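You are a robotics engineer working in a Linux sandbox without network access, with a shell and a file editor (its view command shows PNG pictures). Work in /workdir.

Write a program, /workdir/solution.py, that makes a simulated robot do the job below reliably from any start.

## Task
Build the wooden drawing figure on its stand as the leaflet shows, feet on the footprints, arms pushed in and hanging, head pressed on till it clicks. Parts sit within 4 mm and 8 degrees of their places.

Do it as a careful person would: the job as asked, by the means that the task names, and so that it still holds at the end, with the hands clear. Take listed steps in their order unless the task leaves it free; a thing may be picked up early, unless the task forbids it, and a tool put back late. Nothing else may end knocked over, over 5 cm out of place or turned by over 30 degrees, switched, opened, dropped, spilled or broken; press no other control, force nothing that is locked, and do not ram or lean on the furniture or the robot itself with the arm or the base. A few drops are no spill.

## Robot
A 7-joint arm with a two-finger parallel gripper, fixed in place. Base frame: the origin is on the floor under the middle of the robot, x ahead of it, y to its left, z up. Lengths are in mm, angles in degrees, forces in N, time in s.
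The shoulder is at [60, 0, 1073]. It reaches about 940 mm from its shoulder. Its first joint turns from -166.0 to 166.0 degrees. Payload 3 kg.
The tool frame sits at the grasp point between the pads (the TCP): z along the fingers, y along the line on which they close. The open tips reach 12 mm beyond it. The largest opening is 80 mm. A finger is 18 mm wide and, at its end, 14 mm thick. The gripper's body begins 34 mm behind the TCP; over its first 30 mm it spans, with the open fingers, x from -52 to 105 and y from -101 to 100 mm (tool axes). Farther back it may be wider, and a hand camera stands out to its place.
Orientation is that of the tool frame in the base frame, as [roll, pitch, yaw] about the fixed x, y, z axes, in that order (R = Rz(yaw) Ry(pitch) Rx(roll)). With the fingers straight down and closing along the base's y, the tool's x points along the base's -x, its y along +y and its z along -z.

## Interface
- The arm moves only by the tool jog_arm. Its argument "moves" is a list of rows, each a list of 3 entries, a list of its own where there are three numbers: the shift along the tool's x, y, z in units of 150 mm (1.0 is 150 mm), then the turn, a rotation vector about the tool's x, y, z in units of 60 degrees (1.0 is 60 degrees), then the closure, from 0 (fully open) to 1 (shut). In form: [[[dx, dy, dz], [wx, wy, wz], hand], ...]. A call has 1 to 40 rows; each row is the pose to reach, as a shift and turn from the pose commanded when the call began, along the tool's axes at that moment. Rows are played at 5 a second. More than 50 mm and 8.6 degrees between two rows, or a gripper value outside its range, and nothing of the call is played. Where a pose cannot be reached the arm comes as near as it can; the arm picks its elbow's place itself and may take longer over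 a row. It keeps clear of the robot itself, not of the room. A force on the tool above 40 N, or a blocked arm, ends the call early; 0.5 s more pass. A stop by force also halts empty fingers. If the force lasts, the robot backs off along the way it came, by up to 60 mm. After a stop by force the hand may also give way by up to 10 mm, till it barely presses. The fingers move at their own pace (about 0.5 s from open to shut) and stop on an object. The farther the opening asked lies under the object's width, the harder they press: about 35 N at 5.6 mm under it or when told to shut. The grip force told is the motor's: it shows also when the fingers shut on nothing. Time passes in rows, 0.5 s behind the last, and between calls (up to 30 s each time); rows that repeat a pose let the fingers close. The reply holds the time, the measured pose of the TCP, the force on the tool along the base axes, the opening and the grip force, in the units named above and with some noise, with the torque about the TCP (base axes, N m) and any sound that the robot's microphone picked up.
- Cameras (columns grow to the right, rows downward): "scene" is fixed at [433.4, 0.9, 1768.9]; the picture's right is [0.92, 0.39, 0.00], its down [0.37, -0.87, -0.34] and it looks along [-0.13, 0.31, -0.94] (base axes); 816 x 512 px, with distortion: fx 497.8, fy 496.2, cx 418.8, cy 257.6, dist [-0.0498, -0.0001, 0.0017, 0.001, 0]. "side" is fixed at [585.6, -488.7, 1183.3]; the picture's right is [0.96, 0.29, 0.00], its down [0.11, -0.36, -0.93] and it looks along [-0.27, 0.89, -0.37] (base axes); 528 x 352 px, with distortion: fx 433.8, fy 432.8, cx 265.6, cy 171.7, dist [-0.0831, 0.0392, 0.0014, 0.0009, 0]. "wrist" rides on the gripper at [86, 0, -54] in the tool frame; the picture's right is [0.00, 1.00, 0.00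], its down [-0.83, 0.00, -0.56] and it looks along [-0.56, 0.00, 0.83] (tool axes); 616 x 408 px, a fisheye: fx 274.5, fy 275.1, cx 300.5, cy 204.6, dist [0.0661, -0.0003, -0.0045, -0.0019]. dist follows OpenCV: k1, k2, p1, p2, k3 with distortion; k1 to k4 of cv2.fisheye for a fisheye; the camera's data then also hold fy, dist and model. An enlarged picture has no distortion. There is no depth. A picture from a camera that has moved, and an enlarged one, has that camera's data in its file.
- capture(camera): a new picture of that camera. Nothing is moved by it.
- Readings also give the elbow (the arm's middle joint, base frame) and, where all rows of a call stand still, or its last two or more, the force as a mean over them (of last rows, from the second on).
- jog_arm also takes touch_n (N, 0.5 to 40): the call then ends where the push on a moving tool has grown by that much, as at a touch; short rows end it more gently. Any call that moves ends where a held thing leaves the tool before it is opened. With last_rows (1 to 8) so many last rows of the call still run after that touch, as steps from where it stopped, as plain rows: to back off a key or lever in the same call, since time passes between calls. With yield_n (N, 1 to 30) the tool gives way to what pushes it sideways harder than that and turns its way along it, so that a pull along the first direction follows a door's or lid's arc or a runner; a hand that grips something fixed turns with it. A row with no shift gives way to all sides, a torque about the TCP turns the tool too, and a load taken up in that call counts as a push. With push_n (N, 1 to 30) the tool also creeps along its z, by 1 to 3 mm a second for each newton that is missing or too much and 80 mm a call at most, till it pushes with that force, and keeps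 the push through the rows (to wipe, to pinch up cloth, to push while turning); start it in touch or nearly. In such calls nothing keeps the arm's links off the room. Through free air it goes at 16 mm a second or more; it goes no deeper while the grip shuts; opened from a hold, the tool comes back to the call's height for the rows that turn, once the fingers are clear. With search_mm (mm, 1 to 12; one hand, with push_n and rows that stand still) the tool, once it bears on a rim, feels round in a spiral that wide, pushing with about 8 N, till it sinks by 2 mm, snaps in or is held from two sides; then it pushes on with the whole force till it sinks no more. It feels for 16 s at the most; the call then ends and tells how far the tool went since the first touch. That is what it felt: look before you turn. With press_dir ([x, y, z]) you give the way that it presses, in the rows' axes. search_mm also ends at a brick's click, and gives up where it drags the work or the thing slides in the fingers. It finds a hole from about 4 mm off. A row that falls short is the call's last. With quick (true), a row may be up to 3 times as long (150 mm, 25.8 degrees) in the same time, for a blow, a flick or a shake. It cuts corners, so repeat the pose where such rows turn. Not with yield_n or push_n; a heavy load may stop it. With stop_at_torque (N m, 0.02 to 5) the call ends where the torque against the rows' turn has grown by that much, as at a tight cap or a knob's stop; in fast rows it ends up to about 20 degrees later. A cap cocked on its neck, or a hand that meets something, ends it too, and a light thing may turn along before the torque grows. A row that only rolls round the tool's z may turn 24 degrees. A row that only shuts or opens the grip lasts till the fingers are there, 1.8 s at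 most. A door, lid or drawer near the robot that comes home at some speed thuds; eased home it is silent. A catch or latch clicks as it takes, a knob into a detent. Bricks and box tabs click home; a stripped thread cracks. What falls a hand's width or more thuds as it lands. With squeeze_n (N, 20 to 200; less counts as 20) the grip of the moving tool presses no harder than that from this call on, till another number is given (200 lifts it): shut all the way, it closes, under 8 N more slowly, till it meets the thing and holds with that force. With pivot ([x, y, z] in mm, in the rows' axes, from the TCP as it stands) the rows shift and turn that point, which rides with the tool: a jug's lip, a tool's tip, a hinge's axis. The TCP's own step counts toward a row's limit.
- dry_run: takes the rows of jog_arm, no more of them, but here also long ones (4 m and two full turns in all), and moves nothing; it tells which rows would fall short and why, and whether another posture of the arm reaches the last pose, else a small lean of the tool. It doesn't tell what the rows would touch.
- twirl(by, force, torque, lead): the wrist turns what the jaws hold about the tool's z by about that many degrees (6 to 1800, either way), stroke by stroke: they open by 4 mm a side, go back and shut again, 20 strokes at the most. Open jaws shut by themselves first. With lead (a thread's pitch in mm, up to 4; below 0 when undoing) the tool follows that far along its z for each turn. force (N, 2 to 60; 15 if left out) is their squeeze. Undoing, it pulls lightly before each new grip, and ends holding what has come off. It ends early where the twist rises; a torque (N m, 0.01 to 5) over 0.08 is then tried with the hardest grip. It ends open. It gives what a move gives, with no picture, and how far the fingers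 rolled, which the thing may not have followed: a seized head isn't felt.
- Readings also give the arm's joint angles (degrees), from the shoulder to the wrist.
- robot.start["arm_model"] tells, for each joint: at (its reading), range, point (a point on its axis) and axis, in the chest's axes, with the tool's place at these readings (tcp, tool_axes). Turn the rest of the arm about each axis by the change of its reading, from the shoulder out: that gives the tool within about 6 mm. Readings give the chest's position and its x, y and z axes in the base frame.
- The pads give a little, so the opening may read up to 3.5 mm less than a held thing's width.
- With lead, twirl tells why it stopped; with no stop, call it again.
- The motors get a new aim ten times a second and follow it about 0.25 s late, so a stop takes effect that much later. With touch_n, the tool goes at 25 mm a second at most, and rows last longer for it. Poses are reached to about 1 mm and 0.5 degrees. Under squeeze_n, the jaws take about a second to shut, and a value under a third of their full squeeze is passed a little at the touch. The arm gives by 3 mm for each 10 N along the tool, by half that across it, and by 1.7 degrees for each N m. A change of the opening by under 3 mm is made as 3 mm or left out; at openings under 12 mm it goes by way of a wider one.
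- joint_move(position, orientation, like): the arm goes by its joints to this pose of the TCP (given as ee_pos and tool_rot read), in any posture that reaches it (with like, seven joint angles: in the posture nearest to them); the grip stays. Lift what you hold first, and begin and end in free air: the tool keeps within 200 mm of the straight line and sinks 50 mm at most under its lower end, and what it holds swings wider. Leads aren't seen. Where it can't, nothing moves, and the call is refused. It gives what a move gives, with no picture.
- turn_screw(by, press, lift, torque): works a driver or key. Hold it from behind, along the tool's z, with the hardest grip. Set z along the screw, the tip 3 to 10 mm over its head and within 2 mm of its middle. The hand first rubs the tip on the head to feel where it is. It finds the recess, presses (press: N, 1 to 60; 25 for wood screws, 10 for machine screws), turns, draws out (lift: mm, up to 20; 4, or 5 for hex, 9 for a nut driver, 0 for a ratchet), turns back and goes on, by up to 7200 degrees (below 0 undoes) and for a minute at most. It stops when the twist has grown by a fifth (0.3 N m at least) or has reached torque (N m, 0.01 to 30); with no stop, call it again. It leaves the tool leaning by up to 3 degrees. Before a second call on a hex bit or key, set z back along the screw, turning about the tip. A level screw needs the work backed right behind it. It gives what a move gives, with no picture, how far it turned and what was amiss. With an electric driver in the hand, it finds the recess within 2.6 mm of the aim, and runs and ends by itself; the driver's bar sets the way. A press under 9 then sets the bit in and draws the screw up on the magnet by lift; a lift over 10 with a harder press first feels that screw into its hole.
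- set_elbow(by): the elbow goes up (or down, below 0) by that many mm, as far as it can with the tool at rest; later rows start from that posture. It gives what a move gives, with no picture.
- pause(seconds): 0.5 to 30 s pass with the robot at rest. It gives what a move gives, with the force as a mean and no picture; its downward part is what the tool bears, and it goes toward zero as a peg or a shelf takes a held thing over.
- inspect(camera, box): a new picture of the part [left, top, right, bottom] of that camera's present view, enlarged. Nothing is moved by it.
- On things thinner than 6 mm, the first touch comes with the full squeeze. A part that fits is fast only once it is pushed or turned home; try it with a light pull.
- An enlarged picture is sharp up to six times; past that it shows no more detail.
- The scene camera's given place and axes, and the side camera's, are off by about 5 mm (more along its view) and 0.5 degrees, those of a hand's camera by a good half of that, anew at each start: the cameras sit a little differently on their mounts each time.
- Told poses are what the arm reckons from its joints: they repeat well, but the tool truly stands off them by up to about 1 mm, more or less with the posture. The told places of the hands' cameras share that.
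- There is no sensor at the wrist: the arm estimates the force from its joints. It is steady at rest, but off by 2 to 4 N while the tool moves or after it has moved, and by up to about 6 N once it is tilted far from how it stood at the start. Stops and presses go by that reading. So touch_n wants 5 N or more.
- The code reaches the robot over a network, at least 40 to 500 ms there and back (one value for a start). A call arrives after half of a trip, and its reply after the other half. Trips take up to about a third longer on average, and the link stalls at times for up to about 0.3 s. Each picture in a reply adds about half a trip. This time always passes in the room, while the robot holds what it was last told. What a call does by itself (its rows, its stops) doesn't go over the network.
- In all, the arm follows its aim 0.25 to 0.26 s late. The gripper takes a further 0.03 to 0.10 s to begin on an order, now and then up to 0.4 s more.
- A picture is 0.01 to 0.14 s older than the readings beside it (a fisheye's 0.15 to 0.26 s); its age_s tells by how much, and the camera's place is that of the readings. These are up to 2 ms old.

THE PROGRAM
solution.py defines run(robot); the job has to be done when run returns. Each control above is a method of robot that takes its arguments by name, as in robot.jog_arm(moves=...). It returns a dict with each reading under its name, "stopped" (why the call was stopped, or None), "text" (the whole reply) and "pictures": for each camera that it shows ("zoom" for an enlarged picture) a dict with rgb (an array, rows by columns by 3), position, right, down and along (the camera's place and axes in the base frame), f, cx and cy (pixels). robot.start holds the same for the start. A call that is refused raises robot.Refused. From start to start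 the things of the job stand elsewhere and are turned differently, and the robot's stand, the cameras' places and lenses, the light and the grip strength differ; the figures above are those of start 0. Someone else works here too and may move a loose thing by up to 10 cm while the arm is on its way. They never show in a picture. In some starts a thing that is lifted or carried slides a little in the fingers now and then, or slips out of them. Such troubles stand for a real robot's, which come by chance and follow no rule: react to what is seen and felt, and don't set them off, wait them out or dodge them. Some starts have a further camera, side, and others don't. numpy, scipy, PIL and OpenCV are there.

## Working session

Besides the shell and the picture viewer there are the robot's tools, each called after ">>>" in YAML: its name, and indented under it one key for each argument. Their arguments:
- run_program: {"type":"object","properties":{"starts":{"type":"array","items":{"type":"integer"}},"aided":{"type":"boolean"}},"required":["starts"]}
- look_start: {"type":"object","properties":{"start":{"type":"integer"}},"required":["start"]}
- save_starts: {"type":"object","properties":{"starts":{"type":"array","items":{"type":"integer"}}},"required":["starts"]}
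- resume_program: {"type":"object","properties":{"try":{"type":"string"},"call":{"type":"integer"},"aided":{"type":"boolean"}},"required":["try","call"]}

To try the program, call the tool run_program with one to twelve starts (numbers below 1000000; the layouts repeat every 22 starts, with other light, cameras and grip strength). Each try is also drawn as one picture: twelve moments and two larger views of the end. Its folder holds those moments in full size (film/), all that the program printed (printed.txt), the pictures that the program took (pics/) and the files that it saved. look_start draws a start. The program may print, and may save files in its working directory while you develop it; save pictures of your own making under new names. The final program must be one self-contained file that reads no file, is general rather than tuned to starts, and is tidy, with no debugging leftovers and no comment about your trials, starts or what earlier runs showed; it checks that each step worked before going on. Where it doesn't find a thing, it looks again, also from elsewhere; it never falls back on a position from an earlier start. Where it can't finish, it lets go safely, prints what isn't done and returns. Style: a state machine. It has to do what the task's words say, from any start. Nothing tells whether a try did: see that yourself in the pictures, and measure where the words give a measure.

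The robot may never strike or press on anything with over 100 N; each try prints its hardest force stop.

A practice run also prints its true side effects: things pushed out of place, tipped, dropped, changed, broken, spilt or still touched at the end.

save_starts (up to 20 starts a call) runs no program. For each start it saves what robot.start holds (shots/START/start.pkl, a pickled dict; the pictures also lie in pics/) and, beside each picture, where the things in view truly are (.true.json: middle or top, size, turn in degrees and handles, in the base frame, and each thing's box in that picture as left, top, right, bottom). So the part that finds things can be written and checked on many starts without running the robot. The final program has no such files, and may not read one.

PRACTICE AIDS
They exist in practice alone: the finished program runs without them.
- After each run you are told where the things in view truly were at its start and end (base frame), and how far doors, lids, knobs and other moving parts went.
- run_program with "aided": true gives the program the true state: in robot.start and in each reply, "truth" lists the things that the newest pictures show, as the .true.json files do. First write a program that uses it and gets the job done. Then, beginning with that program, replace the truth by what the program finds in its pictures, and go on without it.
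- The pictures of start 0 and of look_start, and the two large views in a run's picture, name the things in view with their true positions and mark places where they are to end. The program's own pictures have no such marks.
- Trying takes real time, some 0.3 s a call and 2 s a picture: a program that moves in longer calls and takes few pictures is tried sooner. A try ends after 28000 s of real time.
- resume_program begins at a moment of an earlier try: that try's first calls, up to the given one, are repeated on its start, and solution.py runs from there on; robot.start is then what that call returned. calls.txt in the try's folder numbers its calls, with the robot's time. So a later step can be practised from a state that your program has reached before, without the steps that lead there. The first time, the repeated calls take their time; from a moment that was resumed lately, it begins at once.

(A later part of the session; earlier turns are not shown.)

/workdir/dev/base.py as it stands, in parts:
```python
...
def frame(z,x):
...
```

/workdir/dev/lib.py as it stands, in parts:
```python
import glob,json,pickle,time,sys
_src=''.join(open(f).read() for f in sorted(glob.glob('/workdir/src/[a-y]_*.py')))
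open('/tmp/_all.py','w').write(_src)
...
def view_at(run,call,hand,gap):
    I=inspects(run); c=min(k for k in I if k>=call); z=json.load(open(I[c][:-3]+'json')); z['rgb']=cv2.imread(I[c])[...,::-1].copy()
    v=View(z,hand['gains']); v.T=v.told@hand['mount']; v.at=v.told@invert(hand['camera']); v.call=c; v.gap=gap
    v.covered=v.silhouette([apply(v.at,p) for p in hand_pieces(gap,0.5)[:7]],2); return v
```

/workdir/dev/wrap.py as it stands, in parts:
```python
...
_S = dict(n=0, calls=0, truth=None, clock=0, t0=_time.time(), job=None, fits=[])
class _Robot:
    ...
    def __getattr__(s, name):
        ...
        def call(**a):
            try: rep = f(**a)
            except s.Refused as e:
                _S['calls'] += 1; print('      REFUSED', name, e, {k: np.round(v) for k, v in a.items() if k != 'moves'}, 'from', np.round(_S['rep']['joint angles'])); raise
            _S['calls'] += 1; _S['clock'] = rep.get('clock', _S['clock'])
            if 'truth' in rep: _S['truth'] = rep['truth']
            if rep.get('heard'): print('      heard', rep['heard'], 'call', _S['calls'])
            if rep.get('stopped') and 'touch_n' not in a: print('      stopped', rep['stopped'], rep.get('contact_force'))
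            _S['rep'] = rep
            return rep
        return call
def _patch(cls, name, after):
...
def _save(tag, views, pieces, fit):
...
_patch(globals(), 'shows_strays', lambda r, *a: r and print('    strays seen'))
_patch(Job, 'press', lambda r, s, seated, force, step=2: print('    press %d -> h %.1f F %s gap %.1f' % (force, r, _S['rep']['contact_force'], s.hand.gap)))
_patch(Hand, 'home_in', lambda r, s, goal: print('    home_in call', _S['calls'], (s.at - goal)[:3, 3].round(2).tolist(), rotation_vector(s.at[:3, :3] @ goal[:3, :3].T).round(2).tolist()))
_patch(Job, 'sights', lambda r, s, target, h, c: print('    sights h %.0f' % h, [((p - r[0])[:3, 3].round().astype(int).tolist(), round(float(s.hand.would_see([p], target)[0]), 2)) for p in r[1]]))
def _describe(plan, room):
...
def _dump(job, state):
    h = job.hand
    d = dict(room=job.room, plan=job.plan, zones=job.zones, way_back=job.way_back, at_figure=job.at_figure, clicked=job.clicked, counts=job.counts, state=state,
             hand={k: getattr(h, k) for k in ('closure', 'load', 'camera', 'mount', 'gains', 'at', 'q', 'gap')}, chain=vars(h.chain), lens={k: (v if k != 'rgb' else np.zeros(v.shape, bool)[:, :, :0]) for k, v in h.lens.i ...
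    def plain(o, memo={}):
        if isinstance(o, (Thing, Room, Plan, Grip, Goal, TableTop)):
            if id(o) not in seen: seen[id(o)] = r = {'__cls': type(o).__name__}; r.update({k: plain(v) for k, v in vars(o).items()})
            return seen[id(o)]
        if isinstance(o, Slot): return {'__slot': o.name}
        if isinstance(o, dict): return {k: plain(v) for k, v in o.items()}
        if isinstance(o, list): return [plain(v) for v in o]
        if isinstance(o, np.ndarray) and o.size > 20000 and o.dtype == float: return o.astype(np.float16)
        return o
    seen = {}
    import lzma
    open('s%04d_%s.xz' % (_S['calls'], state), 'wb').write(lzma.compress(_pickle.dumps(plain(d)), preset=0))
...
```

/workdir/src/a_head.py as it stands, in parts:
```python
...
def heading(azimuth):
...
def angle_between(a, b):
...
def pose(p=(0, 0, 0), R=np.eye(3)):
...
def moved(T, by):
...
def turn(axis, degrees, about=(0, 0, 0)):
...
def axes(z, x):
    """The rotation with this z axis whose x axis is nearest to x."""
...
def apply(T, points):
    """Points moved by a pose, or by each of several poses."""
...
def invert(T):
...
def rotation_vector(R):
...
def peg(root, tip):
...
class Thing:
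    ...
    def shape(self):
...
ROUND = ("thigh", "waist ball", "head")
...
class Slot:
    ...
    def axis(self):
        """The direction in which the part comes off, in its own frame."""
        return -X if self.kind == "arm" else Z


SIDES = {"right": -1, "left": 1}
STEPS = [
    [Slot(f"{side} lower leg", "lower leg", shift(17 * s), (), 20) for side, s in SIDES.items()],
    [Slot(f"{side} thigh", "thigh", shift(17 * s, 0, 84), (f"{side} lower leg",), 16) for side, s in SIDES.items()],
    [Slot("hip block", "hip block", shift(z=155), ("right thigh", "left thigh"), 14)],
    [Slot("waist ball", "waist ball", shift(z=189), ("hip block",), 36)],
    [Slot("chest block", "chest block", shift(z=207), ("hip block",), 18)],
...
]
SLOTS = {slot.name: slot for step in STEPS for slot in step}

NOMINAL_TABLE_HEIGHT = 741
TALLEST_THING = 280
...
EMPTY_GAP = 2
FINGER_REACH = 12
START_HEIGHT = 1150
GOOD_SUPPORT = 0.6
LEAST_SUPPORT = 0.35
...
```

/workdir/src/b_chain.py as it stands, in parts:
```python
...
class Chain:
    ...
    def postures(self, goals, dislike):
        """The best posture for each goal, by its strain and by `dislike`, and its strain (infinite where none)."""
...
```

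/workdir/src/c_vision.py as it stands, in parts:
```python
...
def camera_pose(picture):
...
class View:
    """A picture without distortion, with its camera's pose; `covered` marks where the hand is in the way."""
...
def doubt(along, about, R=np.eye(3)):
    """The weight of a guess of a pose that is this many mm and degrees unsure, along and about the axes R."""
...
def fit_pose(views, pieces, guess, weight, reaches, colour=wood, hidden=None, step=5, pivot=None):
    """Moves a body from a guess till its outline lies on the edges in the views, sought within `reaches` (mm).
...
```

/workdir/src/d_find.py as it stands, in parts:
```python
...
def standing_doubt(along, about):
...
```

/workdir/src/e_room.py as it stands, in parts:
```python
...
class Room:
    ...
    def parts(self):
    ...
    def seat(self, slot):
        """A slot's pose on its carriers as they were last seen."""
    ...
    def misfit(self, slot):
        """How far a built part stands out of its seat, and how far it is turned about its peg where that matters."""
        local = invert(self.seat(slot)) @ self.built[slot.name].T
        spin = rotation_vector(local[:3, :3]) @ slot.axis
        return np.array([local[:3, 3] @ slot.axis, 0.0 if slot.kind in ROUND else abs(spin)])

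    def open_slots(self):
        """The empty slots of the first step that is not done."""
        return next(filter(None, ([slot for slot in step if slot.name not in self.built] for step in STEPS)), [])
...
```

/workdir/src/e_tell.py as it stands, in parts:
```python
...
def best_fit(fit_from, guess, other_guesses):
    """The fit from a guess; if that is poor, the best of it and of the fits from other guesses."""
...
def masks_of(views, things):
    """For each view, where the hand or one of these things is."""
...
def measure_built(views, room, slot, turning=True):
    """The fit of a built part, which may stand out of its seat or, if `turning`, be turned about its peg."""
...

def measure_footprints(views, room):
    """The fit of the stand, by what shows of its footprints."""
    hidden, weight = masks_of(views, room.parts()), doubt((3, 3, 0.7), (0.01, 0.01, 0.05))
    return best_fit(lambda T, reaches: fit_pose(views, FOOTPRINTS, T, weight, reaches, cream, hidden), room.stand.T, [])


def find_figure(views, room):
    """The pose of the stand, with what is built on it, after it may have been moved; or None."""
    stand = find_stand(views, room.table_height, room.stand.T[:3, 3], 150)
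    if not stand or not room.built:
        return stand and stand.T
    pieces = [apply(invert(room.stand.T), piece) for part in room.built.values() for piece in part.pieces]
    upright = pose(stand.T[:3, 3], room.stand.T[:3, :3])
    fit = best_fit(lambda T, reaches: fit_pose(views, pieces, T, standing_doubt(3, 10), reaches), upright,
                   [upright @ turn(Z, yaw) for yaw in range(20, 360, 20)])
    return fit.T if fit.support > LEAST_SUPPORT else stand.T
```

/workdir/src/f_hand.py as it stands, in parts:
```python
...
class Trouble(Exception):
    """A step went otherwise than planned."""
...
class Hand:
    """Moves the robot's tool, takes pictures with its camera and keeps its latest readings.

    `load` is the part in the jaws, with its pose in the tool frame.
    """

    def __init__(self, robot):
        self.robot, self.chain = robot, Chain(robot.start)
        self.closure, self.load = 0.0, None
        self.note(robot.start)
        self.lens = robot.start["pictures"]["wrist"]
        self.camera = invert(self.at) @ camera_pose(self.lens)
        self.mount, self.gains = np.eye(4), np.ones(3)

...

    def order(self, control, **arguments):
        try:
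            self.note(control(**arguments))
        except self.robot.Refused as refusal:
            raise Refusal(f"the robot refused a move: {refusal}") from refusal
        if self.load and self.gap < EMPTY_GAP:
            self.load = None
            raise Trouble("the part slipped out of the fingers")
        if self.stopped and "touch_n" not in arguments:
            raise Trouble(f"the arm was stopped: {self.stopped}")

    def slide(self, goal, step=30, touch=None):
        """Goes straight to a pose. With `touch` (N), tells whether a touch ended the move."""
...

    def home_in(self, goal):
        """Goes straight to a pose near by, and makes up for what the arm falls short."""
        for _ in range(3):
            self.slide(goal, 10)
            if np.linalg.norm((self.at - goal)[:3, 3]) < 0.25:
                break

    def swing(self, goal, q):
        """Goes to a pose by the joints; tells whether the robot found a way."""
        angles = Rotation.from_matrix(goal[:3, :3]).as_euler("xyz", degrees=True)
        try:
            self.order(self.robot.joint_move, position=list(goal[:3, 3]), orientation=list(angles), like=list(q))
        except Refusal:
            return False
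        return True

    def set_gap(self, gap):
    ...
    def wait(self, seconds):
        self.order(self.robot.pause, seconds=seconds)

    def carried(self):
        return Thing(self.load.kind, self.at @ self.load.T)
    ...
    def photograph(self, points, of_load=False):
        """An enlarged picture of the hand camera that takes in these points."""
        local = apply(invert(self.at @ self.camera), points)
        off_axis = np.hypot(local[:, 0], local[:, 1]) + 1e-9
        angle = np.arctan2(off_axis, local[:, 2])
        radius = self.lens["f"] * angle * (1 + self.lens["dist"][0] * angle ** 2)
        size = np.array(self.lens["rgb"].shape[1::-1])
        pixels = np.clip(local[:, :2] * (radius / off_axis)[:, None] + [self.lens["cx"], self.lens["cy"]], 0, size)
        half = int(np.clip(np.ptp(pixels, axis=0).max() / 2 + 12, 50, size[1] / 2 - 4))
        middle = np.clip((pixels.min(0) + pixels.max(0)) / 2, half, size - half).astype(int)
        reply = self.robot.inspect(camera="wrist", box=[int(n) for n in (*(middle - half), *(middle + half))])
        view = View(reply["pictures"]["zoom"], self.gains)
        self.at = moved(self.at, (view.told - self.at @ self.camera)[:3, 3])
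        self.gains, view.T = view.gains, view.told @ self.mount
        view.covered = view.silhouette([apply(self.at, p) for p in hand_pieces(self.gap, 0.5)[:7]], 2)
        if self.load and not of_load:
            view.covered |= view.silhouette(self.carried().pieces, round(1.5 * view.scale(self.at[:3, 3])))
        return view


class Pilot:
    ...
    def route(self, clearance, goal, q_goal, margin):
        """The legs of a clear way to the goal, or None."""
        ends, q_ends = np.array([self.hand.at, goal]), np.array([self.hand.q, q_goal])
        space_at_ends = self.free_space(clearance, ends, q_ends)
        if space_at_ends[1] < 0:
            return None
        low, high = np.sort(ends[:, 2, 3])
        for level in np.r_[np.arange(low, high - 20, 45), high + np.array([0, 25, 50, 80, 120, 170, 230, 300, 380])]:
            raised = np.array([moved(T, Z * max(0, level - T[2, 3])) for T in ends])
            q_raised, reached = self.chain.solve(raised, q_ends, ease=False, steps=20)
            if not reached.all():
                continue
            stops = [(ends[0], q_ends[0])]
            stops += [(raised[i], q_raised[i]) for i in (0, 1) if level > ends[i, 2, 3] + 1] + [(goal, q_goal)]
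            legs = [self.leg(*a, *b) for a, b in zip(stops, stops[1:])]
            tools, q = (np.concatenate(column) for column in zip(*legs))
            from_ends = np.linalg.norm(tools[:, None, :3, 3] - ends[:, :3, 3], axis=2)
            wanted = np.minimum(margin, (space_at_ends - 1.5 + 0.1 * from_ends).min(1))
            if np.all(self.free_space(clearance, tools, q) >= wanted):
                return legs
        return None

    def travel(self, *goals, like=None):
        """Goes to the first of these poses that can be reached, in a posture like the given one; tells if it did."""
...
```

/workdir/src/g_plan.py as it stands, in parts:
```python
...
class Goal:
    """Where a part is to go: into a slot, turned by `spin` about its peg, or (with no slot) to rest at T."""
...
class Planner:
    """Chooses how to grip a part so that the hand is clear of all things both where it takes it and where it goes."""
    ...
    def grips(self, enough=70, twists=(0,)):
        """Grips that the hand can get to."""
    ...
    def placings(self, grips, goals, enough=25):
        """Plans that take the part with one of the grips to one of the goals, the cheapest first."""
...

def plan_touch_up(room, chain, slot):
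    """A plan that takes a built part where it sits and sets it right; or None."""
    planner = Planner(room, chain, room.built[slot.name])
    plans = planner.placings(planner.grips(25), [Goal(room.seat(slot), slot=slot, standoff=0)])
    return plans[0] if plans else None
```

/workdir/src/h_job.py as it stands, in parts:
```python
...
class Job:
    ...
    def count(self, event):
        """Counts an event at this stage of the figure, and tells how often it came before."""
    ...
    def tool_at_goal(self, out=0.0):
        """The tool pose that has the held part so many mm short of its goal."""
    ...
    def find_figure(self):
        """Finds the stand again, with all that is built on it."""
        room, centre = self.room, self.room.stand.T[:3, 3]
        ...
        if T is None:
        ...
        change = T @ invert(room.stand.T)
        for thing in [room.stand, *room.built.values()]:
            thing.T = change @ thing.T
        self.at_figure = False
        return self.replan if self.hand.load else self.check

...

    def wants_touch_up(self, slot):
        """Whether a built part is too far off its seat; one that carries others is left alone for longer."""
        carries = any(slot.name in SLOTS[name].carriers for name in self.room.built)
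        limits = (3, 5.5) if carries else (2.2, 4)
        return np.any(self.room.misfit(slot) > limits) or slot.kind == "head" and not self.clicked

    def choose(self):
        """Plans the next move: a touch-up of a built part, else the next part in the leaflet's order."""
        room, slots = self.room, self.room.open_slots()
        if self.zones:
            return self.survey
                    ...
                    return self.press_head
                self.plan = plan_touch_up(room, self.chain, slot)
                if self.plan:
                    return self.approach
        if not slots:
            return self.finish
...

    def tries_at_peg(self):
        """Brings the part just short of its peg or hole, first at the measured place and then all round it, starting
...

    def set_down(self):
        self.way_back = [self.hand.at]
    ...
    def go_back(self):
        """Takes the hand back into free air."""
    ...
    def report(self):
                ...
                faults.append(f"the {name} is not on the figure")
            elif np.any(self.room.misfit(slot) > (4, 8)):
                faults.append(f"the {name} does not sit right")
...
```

```bash
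cd /workdir && cat > dev/ed.py <<'EOF'
def sub(f,a,b,n=1):
    f='/workdir/'+f; s=open(f).read(); assert s.count(a)>=1,(f,a[:70]); open(f,'w').write(s.replace(a,b) if n==0 else s.replace(a,b,n))
def between(f,a,b,new):
    f='/workdir/'+f; s=open(f).read(); i=s.index(a); j=s.index(b,i); open(f,'w').write(s[:i]+new+s[j:])
A,B,C,D,E,T,H,G,J,W='src/a_head.py src/b_chain.py src/c_vision.py src/d_find.py src/e_room.py src/e_tell.py src/f_hand.py src/g_plan.py src/h_job.py dev/wrap.py'.split()
EOF
cd dev && python - <<'EOF'
from ed import *
sub(A,'FINGER_REACH = 12\n','FINGER_REACH = 11.5\nCAMERA_PLACE = (86, 0, -54)\n')
sub(A,'''        return -X if self.kind == "arm" else Z
''','''        return -X if self.kind == "arm" else Z

    @property
    def joint(self):
        """The point of the part that meets its carrier first: its peg's tip or its hole's mouth."""
        return 27 * X if self.kind == "arm" else 0 * Z
''')
sub(H,'''        self.camera = invert(self.at) @ camera_pose(self.lens)
''','''        self.camera = pose(CAMERA_PLACE, (invert(self.at) @ camera_pose(self.lens))[:3, :3])
        self.camera_offset = self.lens["position"] - apply(self.at, CAMERA_PLACE)
''')
sub(H,'''    `load` is the part in the jaws, with its pose in the tool frame.
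''','''    `load` is the part in the jaws, with its pose in the tool frame. The camera's told places differ from those that
    follow from the tool's readings by `camera_offset`; `mount` is how it truly sits, against its nominal pose.
''')
sub(H,'''        self.closure, self.load = 0.0, None
''','''        self.closure, self.load, self.rested = 0.0, None, True
''')
sub(H,'''    def order(self, control, **arguments):
''','''    def order(self, control, **arguments):
        self.rested = False
''')
sub(H,'''        self.order(self.robot.pause, seconds=seconds)
''','''        self.order(self.robot.pause, seconds=seconds)
        self.rested = True
''')
between(H,'    def home_in(','    def swing(','')
sub(H,'''        local = apply(invert(self.at @ self.camera), points)
        off_axis''','''        if not self.rested:
            self.wait(0.5)
        local = apply(invert(self.at @ self.camera), points)
        off_axis''')
sub(H,'''        self.at = moved(self.at, (view.told - self.at @ self.camera)[:3, 3])
''','''        view.told = moved(view.told, -self.camera_offset)
''')
sub(G,'planner.grips(25), [Goal(room.seat(slot)','planner.grips(120), [Goal(room.seat(slot)')
sub(T,'''def measure_footprints(''','''def measure_lean(view, room, towards):
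    """The fit of the figure's trunk and head, which may lean about the feet towards this side or away from it."""
    trunk = [room.built[name] for name in TRUNK if name in room.built]
    pieces = [piece for part in trunk for piece in part.pieces]
    hidden = masks_of([view], [part for part in room.parts() if part not in trunk])
    weight = doubt((0.002,) * 3, (0.001, 0.001, 2), axes(np.cross(Z, towards), Z))
    return fit_pose([view], pieces, np.eye(4), weight, (9, 7, 4, 2, 1, 0.5), hidden=hidden, pivot=room.stand.T[:3, 3])


def measure_footprints(''')
sub(A,'SLOTS = {slot.name: slot for step in STEPS for slot in step}\n','SLOTS = {slot.name: slot for step in STEPS for slot in step}\nTRUNK = ("hip block", "waist ball", "chest block", "head")\n')
sub(T,'''    upright = pose(stand.T[:3, 3], room.stand.T[:3, :3])
    fit = best_fit(lambda T, reaches: fit_pose(views, pieces, T, standing_doubt(3, 10), reaches), upright,
                   [upright @ turn(Z, yaw) for yaw in range(20, 360, 20)])
''','''    upright, weight = pose(stand.T[:3, 3], room.stand.T[:3, :3]), doubt((3, 3, 0.01), (0.001, 0.001, 10))
    upright[2, 3] = room.stand.T[2, 3]
    fit = best_fit(lambda T, reaches: fit_pose(views, pieces, T, weight, reaches), upright,
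                   [upright @ turn(Z, yaw) for yaw in range(20, 360, 20)])
''')
sub(J,'''        for thing in [room.stand, *room.built.values()]:
            thing.T = change @ thing.T
''','''        if np.linalg.norm((T - room.stand.T)[:3, 3]) > 2.5 or angle_between(T[:3, 0], room.stand.T[:3, 0]) > 3:
            for thing in [room.stand, *room.built.values()]:
                thing.T = change @ thing.T
''')
sub(E,'''        local = invert(self.seat(slot)) @ self.built[slot.name].T
        spin = rotation_vector(local[:3, :3]) @ slot.axis
        return np.array([local[:3, 3] @ slot.axis, 0.0 if slot.kind in ROUND else abs(spin)])''','''        local = invert(self.seat(slot)) @ self.built[slot.name].T
        return local[:3, 3] @ slot.axis, 0.0 if slot.kind in ROUND else rotation_vector(local[:3, :3]) @ slot.axis

    def sits_within(self, slot, most_out, most_spin):
        out, spin = self.misfit(slot)
        return out <= most_out and abs(spin) <= most_spin''')
between(J,'    def wants_touch_up(','    def choose(','''    def wants_touch_up(self, slot):
        """Whether a built part is too far off its seat; a leg that carries other parts is left alone for longer."""
        if slot.kind == "head" and not self.clicked:
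            return True
        carries = any(slot.name in SLOTS[name].carriers for name in self.room.built)
        most_spin = 2.5 if slot.kind != "lower leg" else 6 if carries else 4
        return not self.room.sits_within(slot, 3 if carries else 2.2, most_spin)

''')
sub(J,'''                self.plan = plan_touch_up(room, self.chain, slot)
                if self.plan:
                    return self.approach
''','''                self.plan = plan_touch_up(room, self.chain, slot)
                if self.plan:
                    return self.approach
''')
between(G,'def plan_touch_up(','    return plans[0] if plans else None','''def plan_touch_up(room, chain, slot):
    """A plan that takes a built part where it sits and sets it right; or None. An arm serves to turn the chest."""
    arms = [arm for arm in STEPS[-1] if arm.name in room.built and slot.name in arm.carriers]
    for handle in arms + [slot]:
        planner = Planner(room, chain, room.built[handle.name])
        plans = planner.placings(planner.grips(120), [Goal(room.seat(handle), slot=handle, standoff=0)])
        if plans:
            return plans[0]
''')
sub(G,'    return plans[0] if plans else None','    return None')
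sub(J,'''            elif np.any(self.room.misfit(slot) > (4, 8)):''','''            elif not self.room.sits_within(slot, 4, 8):''')
between(J,'    def tries_at_peg(','    def set_down(','''    def tool_at_joint(self, by):
        """The tool pose, with the attitude that it has now, that has the held part's joint at its goal, shifted."""
        hand, goal = self.hand, self.plan.goal
        return moved(hand.at, apply(goal.T, goal.slot.joint) + by - apply(hand.carried().T, goal.slot.joint))

    def tries_at_peg(self):
        """Brings the part just short of its peg or hole, first at the measured place and then all round it, starting
        along the camera's line of sight; gives the tool's seated pose for each try."""
        hand, goal = self.hand, self.plan.goal
        across = axes(goal.out, (hand.at @ hand.camera - goal.T)[:3, 3])
        for hop in [0 * Z] + [across @ heading(angle) * 2 for angle in (0, 180, 60, 240, 120, 300)]:
            hand.slide(moved(self.tool_at_goal(goal.slot.travel + 12), hop), 10)
            for out in (7.5, 3):
                hand.slide(self.tool_at_joint(hop + goal.out * (goal.slot.travel + out)), 2.5)
            yield self.tool_at_joint(hop)
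            hand.slide(self.tool_at_joint(hop + goal.out * (goal.slot.travel + 5)), 3)
        raise Trouble(f"the {goal.slot.name} missed its peg")

    def press(self, seated, force):
        """Goes down till this force is felt, and tells how far above its seated pose the tool is then."""
        if not self.hand.slide(moved(seated, -Z * (4 + 0.5 * force)), 2, touch=force):
            raise Trouble("nothing was felt where the seat should be")
        return (self.hand.at - seated)[2, 3]

    def set_on(self):
        """Lowers the part onto its peg. The head stays half way down, to be pressed on later."""
        goal = self.plan.goal
        for seated in self.tries_at_peg():
            height = self.press(seated, 7)
            if height < goal.slot.travel - 3:
                break
        if goal.slot.kind == "head":
            goal.T, self.clicked = moved(goal.T, Z * height), False
        elif height > 2.5:
            self.press(seated, 14)
        return self.release

    def press_head(self):
        """Presses on the head's crown with the shut fingertips till it clicks."""
        hand, room, slot = self.hand, self.room, SLOTS["head"]
        head = room.built["head"]
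        crown = apply(head.T, Z * (head.shape.high[2] + FINGER_REACH))
        tools = np.array([pose(crown + 35 * Z, axes(-Z, heading(azimuth))) for azimuth in range(0, 360, 30)])
        strain = self.chain.postures(tools, lambda q: np.zeros(len(q)))[1]
        hand.set_gap(1)
        if not self.pilot.travel(*tools[np.argsort(strain)]):
            raise Trouble("there is no clear way to the head")
        self.at_figure, self.way_back = True, [hand.at]
        fit = measure_built([hand.photograph(head.corners)], room, slot)
        if fit.support < LEAST_SUPPORT or np.linalg.norm((fit.T - head.T)[:3, 3]) > 6:
            raise Trouble("the head is not where it was")
        touching = pose(crown, hand.at[:3, :3])
        hand.slide(moved(touching, 5 * Z), 10)
        for force in (24, 30):
            hand.slide(moved(touching, -Z * (room.misfit(slot)[0] + 0.5 * force)), 1, touch=force)
            self.clicked |= "snap" in hand.heard or "click" in hand.heard
            if self.clicked:
                break
        self.go_back()
        return self.check

    def lean(self):
        """How far the figure's shoulder stands back from the arm that is put in."""
        room, goal = self.room, self.plan.goal
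        view = self.hand.photograph(np.vstack([room.built[name].corners for name in TRUNK]))
        fit = measure_lean(view, room, goal.out)
        if fit.support < LEAST_SUPPORT or fit.seen < 15:
            raise Trouble("the figure cannot be watched from here")
        return (goal.T - fit.T @ goal.T)[:3, 3] @ goal.out

    def push_in(self):
        """Pushes an arm's peg into the chest. The figure gives way too lightly to be felt, so it is watched."""
        hand, goal = self.hand, self.plan.goal
        for seated in self.tries_at_peg():
            at_rest = self.lean()
            for out in (goal.slot.travel - 7, 3):
                hand.slide(moved(seated, goal.out * out), 2, touch=8)
                if self.lean() > at_rest + 2.5:
                    break
            else:
                return self.seat_arm(seated)

    def seat_arm(self, seated):
        """Pushes an arm a little past its seat, then takes it to where the chest faces squarely ahead."""
        hand, goal, chest = self.hand, self.plan.goal, self.room.built["chest block"]
        square = turn(Z, -self.room.misfit(SLOTS["chest block"])[1], chest.T[:3, 3])
        hand.slide(moved(seated, goal.out * -3), 2, touch=8)
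        hand.slide(square @ seated, 2, touch=8)
        goal.T, chest.T = square @ goal.T, square @ chest.T
        return self.release

    def set_right(self):
        """Turns a built part to its place and pushes it home."""
        hand, goal = self.hand, self.plan.goal
        seated = self.tool_at_goal()
        hand.slide(moved(seated, goal.out * max(0, (hand.carried().T - goal.T)[:3, 3] @ goal.out)), 3, touch=12)
        if goal.slot.kind == "arm":
            return self.seat_arm(seated)
        self.press(seated, 7)
        return self.release

''')
sub(W,"lambda r, s, seated, force, step=2:","lambda r, s, seated, force:")
between(W,"_patch(Hand, 'home_in'","_patch(Job, 'sights'","""_patch(Job, 'tool_at_joint', lambda r, s, by: abs(by @ s.plan.goal.out) < 0.01 and print('    hover err', ((lambda e: e - s.plan.goal.out * (e @ s.plan.goal.out))((s.hand.at - r)[:3, 3])).round(2).tolist(), 'hop', by))
_patch(Job, 'lean', lambda r, s: print('    lean %.1f' % r, 'F', _S.get('F')))
_patch(globals(), 'measure_lean', lambda fit, view, room, t: (print('    leanfit %.2f/%d' % (fit.support, fit.seen), end=''), _save('lean', [view], [p for n in TRUNK for p in room.built[n].pieces], fit)))
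""")
sub(W,"            _S['rep'] = rep\n","            if 'contact_force' in rep: _S['rep'] = rep; _S['F'] = rep['contact_force']\n            if a.get('touch_n', 0) > 20: print('      push', a['touch_n'], rep['stopped'], rep['contact_force'], rep['ee_pos'])\n")
sub(W,"('closure', 'load', 'camera', 'mount', 'gains', 'at', 'q', 'gap')","('closure', 'load', 'camera', 'camera_offset', 'rested', 'mount', 'gains', 'at', 'q', 'gap')")
sub('dev/lib.py',"v=View(z,hand['gains']); v.T=v.told@hand['mount'];","v=View(z,hand['gains']); v.told=moved(v.told,-hand.get('camera_offset',0*Z)); v.T=v.told@hand['mount'];")
EOF
cd ..; awk 'length>120{print FILENAME": "FNR}' src/*.py; dev/build.sh dev
```

```text
(no output)
```

>>> run_program:
  starts: [0,1,2]

```text
start 0: the program ran to its end; ended at 1090 s after 863 calls; force stops 0; side effects: none; picture: runs/030_start0/film.png
truly, at the start (base frame, mm): figure stand middle [384.0, 360.0, 761.0], turned -32.0 degrees; wooden lower leg middle [187.0, 592.0, 799.0], turned 89.0 degrees; wooden thigh middle [117.0, 540.0, 791.0], turned -82.0 degrees; wooden arm middle [524.0, 243.0, 756.0], turned -102.0 degrees; wooden lower leg middle [174.0, 711.0, 799.0], turned -113.0 degrees; wooden thigh middle [86.0, 738.0, 791.0], turned 71.0 degrees; wooden arm middle [494.0, 141.0, 756.0], turned 138.0 degrees; wooden hip block middle [636.0, 153.0, 784.0], turned -63.0 degrees; wooden waist ball middle [133.0, 461.0, 758.0], turned -126.0 degrees; wooden chest block middle [593.0, 50.0, 786.0], turned -36.0 degrees; wooden head middle [529.0, 103.0, 762.0], turned 14.0 degrees; leg parts board middle [140.0, 642.0, 749.0], turned -45.0 degrees
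truly, at the end (base frame, mm): figure stand middle [384.0, 360.0, 761.0], turned -32.0 degrees; wooden lower leg middle [363.0, 359.0, 812.0], turned -31.0 degrees; wooden thigh middle [370.0, 370.0, 888.0], turned 5.0 degrees; wooden arm middle [410.0, 343.0, 954.0], turned 147.0 degrees; wooden lower leg middle [392.0, 342.0, 812.0], turned -33.0 degrees; wooden thigh middle [399.0, 351.0, 888.0], turned -95.0 degrees; wooden arm middle [357.0, 377.0, 954.0], turned -33.0 degrees; wooden hip block middle [384.0, 361.0, 952.0], turned -32.0 degrees; wooden waist ball middle [384.0, 361.0, 960.0], turned 1.0 degrees; wooden chest block middle [384.0, 361.0, 1006.0], turned -33.0 degrees; wooden head middle [384.0, 361.0, 1057.0], turned 5.0 degrees; drawing figure leaflet middle [580.0, 609.0, 873.0], turned -47.0 degrees
 0.0]
    leanfit 0.59/59    lean -1.1 F [-0.9, -0.3, -0.9]
[792|991s|1028] release
[795|996s|1033] check
    built right lower leg n9 sup 0.73/483 vs drawn [-0.4  0.1 -1.5] [-0.2 -0.1  0.6]
    built left lower leg  n9 sup 0.77/506 vs drawn [-0.6  0.2 -1.5] [-0.3  0.  -0.8]
    built right thigh     n9 sup 0.89/382 vs drawn [-0.5  0.6 -0.8] [0.1 0.1 0. ]
    built left thigh      n9 sup 0.98/289 vs drawn [-0.2  0.6 -0.1] [ 0.1  0.1 -0. ]
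    built hip block       n9 sup 0.72/98 vs drawn [-0.6  0.6 -0.8] [ 0.   0.  -1.6]
    built waist ball      n9 sup 0.84/79 vs drawn [-0.4  0.7 -0.6] [ 0. -0.  0.]
    built chest block     n9 sup 0.83/283 vs drawn [-0.8  0.6 -0.6] [ 0.1  0.1 -2.1]
    built head            n9 sup 0.98/354 vs drawn [-0.7  0.4 -0.9] [0.1 0.  0. ]
    built left arm        n9 sup 0.86/635 vs drawn [-1.8 -0.3 -1.5] [-0.1  1.7  0.2]
    built right arm       n9 sup 0.80/738 vs drawn [ 0.3  1.2 -1.4] [ 3.6 -1.8  0.3]
[820|1026s|1058] choose
  PLAN right arm tilt 4 cost 2.74 | z -52.2 open 14/30 tw 0 | pick lean 61 | place lean 60 from 166 cam up spin 0 | exit 
[820|1026s|1068] approach
    built right arm       n2 sup 0.96/54 vs drawn [ 0.1  1.1 -0.7] [ 3.5 -1.9  0.2]
[830|1049s|1079] take
[834|1056s|1083] set_right
[837|1059s|1091] release
[840|1064s|1094] check
    built right lower leg n9 sup 0.79/480 vs drawn [-0.3 -0.  -1.1] [-0.1 -0.  -0.1]
    built left lower leg  n9 sup 0.82/505 vs drawn [-0.4  0.  -1. ] [-0.2  0.1 -1.4]
    built right thigh     n9 sup 0.90/392 vs drawn [-0.4  0.3 -0.2] [0.1 0.  0. ]
    built left thigh      n9 sup 0.99/282 vs drawn [-0.1  0.3 -0. ] [ 0.1  0.1 -0. ]
    built hip block       n9 sup 0.79/107 vs drawn [-0.4  0.2 -0.8] [ 0.   0.  -0.7]
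    built waist ball      n9 sup 0.95/74 vs drawn [-0.2  0.3 -0.8] [ 0. -0.  0.]
    built chest block     n9 sup 0.84/279 vs drawn [-0.6  0.  -0.4] [ 0.1  0.1 -1.8]
    built head            n9 sup 0.94/356 vs drawn [-0.7  0.  -0.9] [0.1 0.  0. ]
    built left arm        n9 sup 0.86/647 vs drawn [-1.7 -0.9 -1.3] [-0.2  1.7  0.1]
    built right arm       n9 sup 0.85/780 vs drawn [-0.4  0.9 -1.4] [-0.7 -1.9 -0.3]
[862|1087s|1113] choose
[862|1087s|1113] finish
TROUBLES []
MISFIT {'right lower leg': [-1.1, -0.1], 'left lower leg': [-1.0, -1.4], 'right thigh': [0.9, 0.0], 'left thigh': [1.0, 0.0], 'hip block': [-0.7, -0.7], 'waist ball': [-0.1, 0.0], 'chest block': [0.3, -1.8], 'head': [-0.5, 0.0], 'left arm': [-1.2, -0.3], 'right arm': [-0.1, 0.8]}
The figure is built.

start 1: the program ran to its end; ended at 1482 s after 1033 calls; force stops 0; side effects: none; picture: runs/030_start1/film.png
truly, at the start (base frame, mm): figure stand middle [395.0, 489.0, 761.0], turned -28.0 degrees; wooden lower leg middle [163.0, 815.0, 799.0], turned 68.0 degrees; wooden thigh middle [127.0, 629.0, 791.0], turned 129.0 degrees; wooden arm middle [711.0, 408.0, 756.0], turned 33.0 degrees; wooden lower leg middle [275.0, 776.0, 799.0], turned 6.0 degrees; wooden thigh middle [148.0, 740.0, 791.0], turned -123.0 degrees; wooden arm middle [687.0, 290.0, 756.0], turned -77.0 degrees; wooden hip block middle [547.0, 320.0, 784.0], turned 23.0 degrees; wooden waist ball middle [35.0, 779.0, 758.0], turned 157.0 degrees; wooden chest block middle [626.0, 138.0, 786.0], turned -71.0 degrees; wooden head middle [784.0, 294.0, 762.0], turned -95.0 degrees; leg parts board middle [175.0, 748.0, 749.0], turned -45.0 degrees
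truly, at the end (base frame, mm): figure stand middle [395.0, 489.0, 761.0], turned -28.0 degrees; wooden lower leg middle [374.0, 486.0, 812.0], turned -27.0 degrees; wooden thigh middle [410.0, 481.0, 888.0], turned -152.0 degrees; wooden arm middle [389.0, 344.0, 755.0], turned -172.0 degrees; wooden lower leg middle [404.0, 470.0, 812.0], turned -28.0 degrees; wooden thigh middle [380.0, 497.0, 888.0], turned -154.0 degrees; wooden arm middle [367.0, 504.0, 954.0], turned -32.0 degrees; wooden hip block middle [394.0, 489.0, 952.0], turned 153.0 degrees; wooden waist ball middle [395.0, 488.0, 960.0], turned -2.0 degrees; wooden chest block middle [394.0, 489.0, 1006.0], turned -32.0 degrees; wooden head middle [394.0, 489.0, 1057.0], turned -53.0 degrees; body parts board middle [637.0, 287.0, 820.0], turned -45.0 degrees
m -175 cam - spin -90 | exit 
[928|1303s|1222] carry
[931|1310s|1229] check_hold
    held  arm         sup 0.41/134 d [1.4 0.2 0.6] [ 0.2  0.5 -0.2] gap 12.2
[934|1312s|1233] align
    sights h 70 []
    sights h 28 []
  TROUBLE align: the part's seat cannot be seen
[936|1315s|1236] recover
[939|1319s|1240] find_figure
[951|1338s|1263] replan
  PLAN left arm tilt 92 cost 4.90 | z -77.0 open 14/30 tw 0 | pick lean 9 | place lean 78 from -170 cam down spin -75 | exit 
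[951|1338s|1263] carry
[955|1346s|1271] check_hold
    held  arm         sup 0.51/117 d [-0.5  0.4 -3.4] [ -0.1 -19.7   0.2] gap 12.2
[957|1348s|1273] replan
  PLAN REST arm tilt 92 cost 2.22 | z -78.1 open 14/30 tw 0 | pick lean 11 | place lean 11 from 57 cam up spin 0 | exit 
[957|1348s|1273] carry
[960|1355s|1283] check_hold
    held  arm         sup 0.47/105 d [ 4.6 -0.9 -0.8] [ 0.   2.8 -0.8] gap 12.2
[963|1358s|1287] set_down
[965|1363s|1293] release
[968|1368s|1297] choose
[968|1368s|1297] survey
    parts [('arm', [565, 260, 763], 87)] strays 0
[991|1398s|1322] choose
  PLAN left arm tilt 87 cost 5.08 | z -88.0 open 12/28 tw 0 | pick lean 3 | place lean 76 from 179 cam down spin -75 | exit [ 0.  0. 50.]
[991|1398s|1322] approach
    loose arm         n1 sup 0.96/107 d [-0.1 -0.6 -0. ] [-0.  -0.1 -0. ]
    loose arm         n2 sup 0.88/337 d [0.5 0.3 0. ] [-1.  -0.7  0.1]
[1000|1412s|1331] take
[1005|1420s|1337] carry
[1008|1426s|1343] check_hold
    held  arm         sup 0.71/72 d [-2.   0.1 -1.3] [-0.2  0.5 -0.2] gap 10.8
[1011|1429s|1346] align
    sights h 70 []
    sights h 28 []
  TROUBLE align: the part's seat cannot be seen
[1013|1431s|1348] recover
[1016|1435s|1351] find_figure
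[1029|1457s|1374] replan
[1029|1457s|1374] finish
TROUBLES ['480 approach: something has been moved', "799 carry: there is no clear way to the part's place", "801 carry: there is no clear way to the part's place", "804 carry: there is no clear way to the part's place", "805 carry: there is no clear way to the part's place", '855 carry: the part slipped out of the fingers', '912 align: the chest block is not where it was', "936 align: the part's seat cannot be seen", "1013 align: the part's seat cannot be seen"]
MISFIT {'left lower leg': [-1.5, -0.9], 'right lower leg': [-1.4, 0.3], 'right thigh': [0.8, 0.0], 'left thigh': [0.8, 0.0], 'hip block': [-0.2, -0.7], 'waist ball': [-0.1, 0.0], 'chest block': [0.8, -4.6], 'head': [-0.3, 0.0], 'right arm': [-0.7, 0.8]}
Not done: the left arm is not on the figure.

start 2: the program ran to its end; ended at 1479 s after 1122 calls; force stops 0; side effects: none; picture: runs/030_start2/film.png
truly, at the start (base frame, mm): figure stand middle [481.0, 146.0, 761.0], turned -112.0 degrees; wooden lower leg middle [367.0, 520.0, 799.0], turned -42.0 degrees; wooden thigh middle [445.0, 507.0, 791.0], turned 59.0 degrees; wooden arm middle [453.0, -234.0, 752.0], turned -37.0 degrees; wooden lower leg middle [581.0, 575.0, 799.0], turned -80.0 degrees; wooden thigh middle [539.0, 513.0, 791.0], turned 126.0 degrees; wooden arm middle [539.0, -119.0, 756.0], turned 31.0 degrees; wooden hip block middle [516.0, -200.0, 784.0], turned 97.0 degrees; wooden waist ball middle [599.0, 481.0, 758.0], turned 80.0 degrees; wooden chest block middle [389.0, -134.0, 786.0], turned 34.0 degrees; wooden head middle [595.0, -219.0, 762.0], turned -178.0 degrees; body parts board middle [496.0, -119.0, 820.0], turned -85.0 degrees; drawing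 figure leaflet middle [791.0, 200.0, 873.0], turned -89.0 degrees
truly, at the end (base frame, mm): figure stand middle [481.0, 146.0, 761.0], turned -112.0 degrees; wooden lower leg middle [463.0, 135.0, 812.0], turned -113.0 degrees; wooden thigh middle [488.0, 162.0, 888.0], turned -21.0 degrees; wooden arm middle [493.0, 175.0, 954.0], turned -113.0 degrees; wooden lower leg middle [476.0, 166.0, 812.0], turned -109.0 degrees; wooden thigh middle [474.0, 130.0, 888.0], turned 106.0 degrees; wooden arm middle [468.0, 117.0, 954.0], turned 68.0 degrees; wooden hip block middle [481.0, 146.0, 952.0], turned -113.0 degrees; wooden waist ball middle [481.0, 146.0, 960.0], turned -33.0 degrees; wooden chest block middle [481.0, 146.0, 1006.0], turned 67.0 degrees; wooden head middle [481.0, 146.0, 1057.0], turned -13.0 degrees; body parts board middle [497.0, -120.0, 820.0], turned -85.0 degrees
.7 -0.1  0.8] [-0.1  0.   0. ]
    built left thigh      n9 sup 0.81/325 vs drawn [-0.2 -0.3  0.2] [0.  0.1 0. ]
    built hip block       n9 sup 0.93/57 vs drawn [-0.   0.3 -1. ] [-0.2  0.  -2. ]
    built waist ball      n9 sup 0.98/48 vs drawn [-0.6  0.2 -0.1] [ 0. -0. -0.]
    built chest block     n9 sup 0.86/192 vs drawn [-0.6 -0.3  0.1] [-0.2  0.1 -0.4]
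    built head            n9 sup 0.99/345 vs drawn [-0.4 -0.2 -0.2] [-0.1 -0.1 -0. ]
    built right arm       n9 sup 0.84/633 vs drawn [ 0.9  0.5 -0.6] [-0.4 -1.7 -1.5]
    built left arm        n9 sup 0.86/953 vs drawn [ 3.1 -0.5 -1.2] [-4.7  2.8  0.2]
[1080|1418s|1388] choose
  PLAN left arm tilt 5 cost 2.03 | z -40.5 open 16/32 tw 0 | pick lean 54 | place lean 50 from 13 cam down spin 0 | exit 
[1080|1418s|1394] approach
    built left arm        n2 sup 0.83/151 vs drawn [ 3.7 -0.1 -1.5] [-4.6  2.8  0.2]
[1087|1433s|1405] take
[1091|1439s|1411] set_right
[1094|1443s|1423] release
[1097|1448s|1428] check
    built left lower leg  n9 sup 0.75/458 vs drawn [-0.4 -0.7  0.3] [-0.2  0.  -0.7]
    built right lower leg n9 sup 0.80/475 vs drawn [-0.4 -0.6  0.7] [-0.1 -0.1  3.4]
    built right thigh     n9 sup 0.99/227 vs drawn [-0.7 -0.3  1. ] [-0.1 -0.   0. ]
    built left thigh      n9 sup 0.88/350 vs drawn [-0.3 -0.4  0.1] [0. 0. 0.]
    built hip block       n9 sup 0.70/81 vs drawn [-0.3  0.2 -0.6] [-0.2  0.  -1.4]
    built waist ball      n9 sup 0.98/50 vs drawn [-0.6  0.1 -0.3] [ 0. -0. -0.]
    built chest block     n9 sup 0.93/203 vs drawn [-0.7 -0.2  0.2] [-0.2  0.1 -0.9]
    built head            n9 sup 0.99/341 vs drawn [-0.5 -0.1 -0.2] [-0.1 -0.1 -0. ]
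    built right arm       n9 sup 0.85/652 vs drawn [ 0.7  0.5 -0.6] [-0.1 -1.8 -1.6]
    built left arm        n9 sup 0.82/755 vs drawn [-0.4 -0.5 -0.7] [-0.4  1.8  0.8]
[1121|1476s|1451] choose
[1121|1476s|1451] finish
TROUBLES ['206 set_on: the right lower leg missed its peg', '444 approach: the waist ball is not where it was', "854 carry: there is no clear way to the part's place", '889 push_in: the figure cannot be watched from here', "908 carry: there is no clear way to the part's place", '965 push_in: the figure cannot be watched from here']
MISFIT {'left lower leg': [0.3, -0.7], 'right lower leg': [0.7, 3.4], 'right thigh': [0.3, 0.0], 'left thigh': [-0.2, 0.0], 'hip block': [-1.2, -1.0], 'waist ball': [0.3, 0.0], 'chest block': [0.8, -0.9], 'head': [-0.3, 0.0], 'right arm': [-1.4, -0.1], 'left arm': [0.2, -0.2]}
The figure is built.
```

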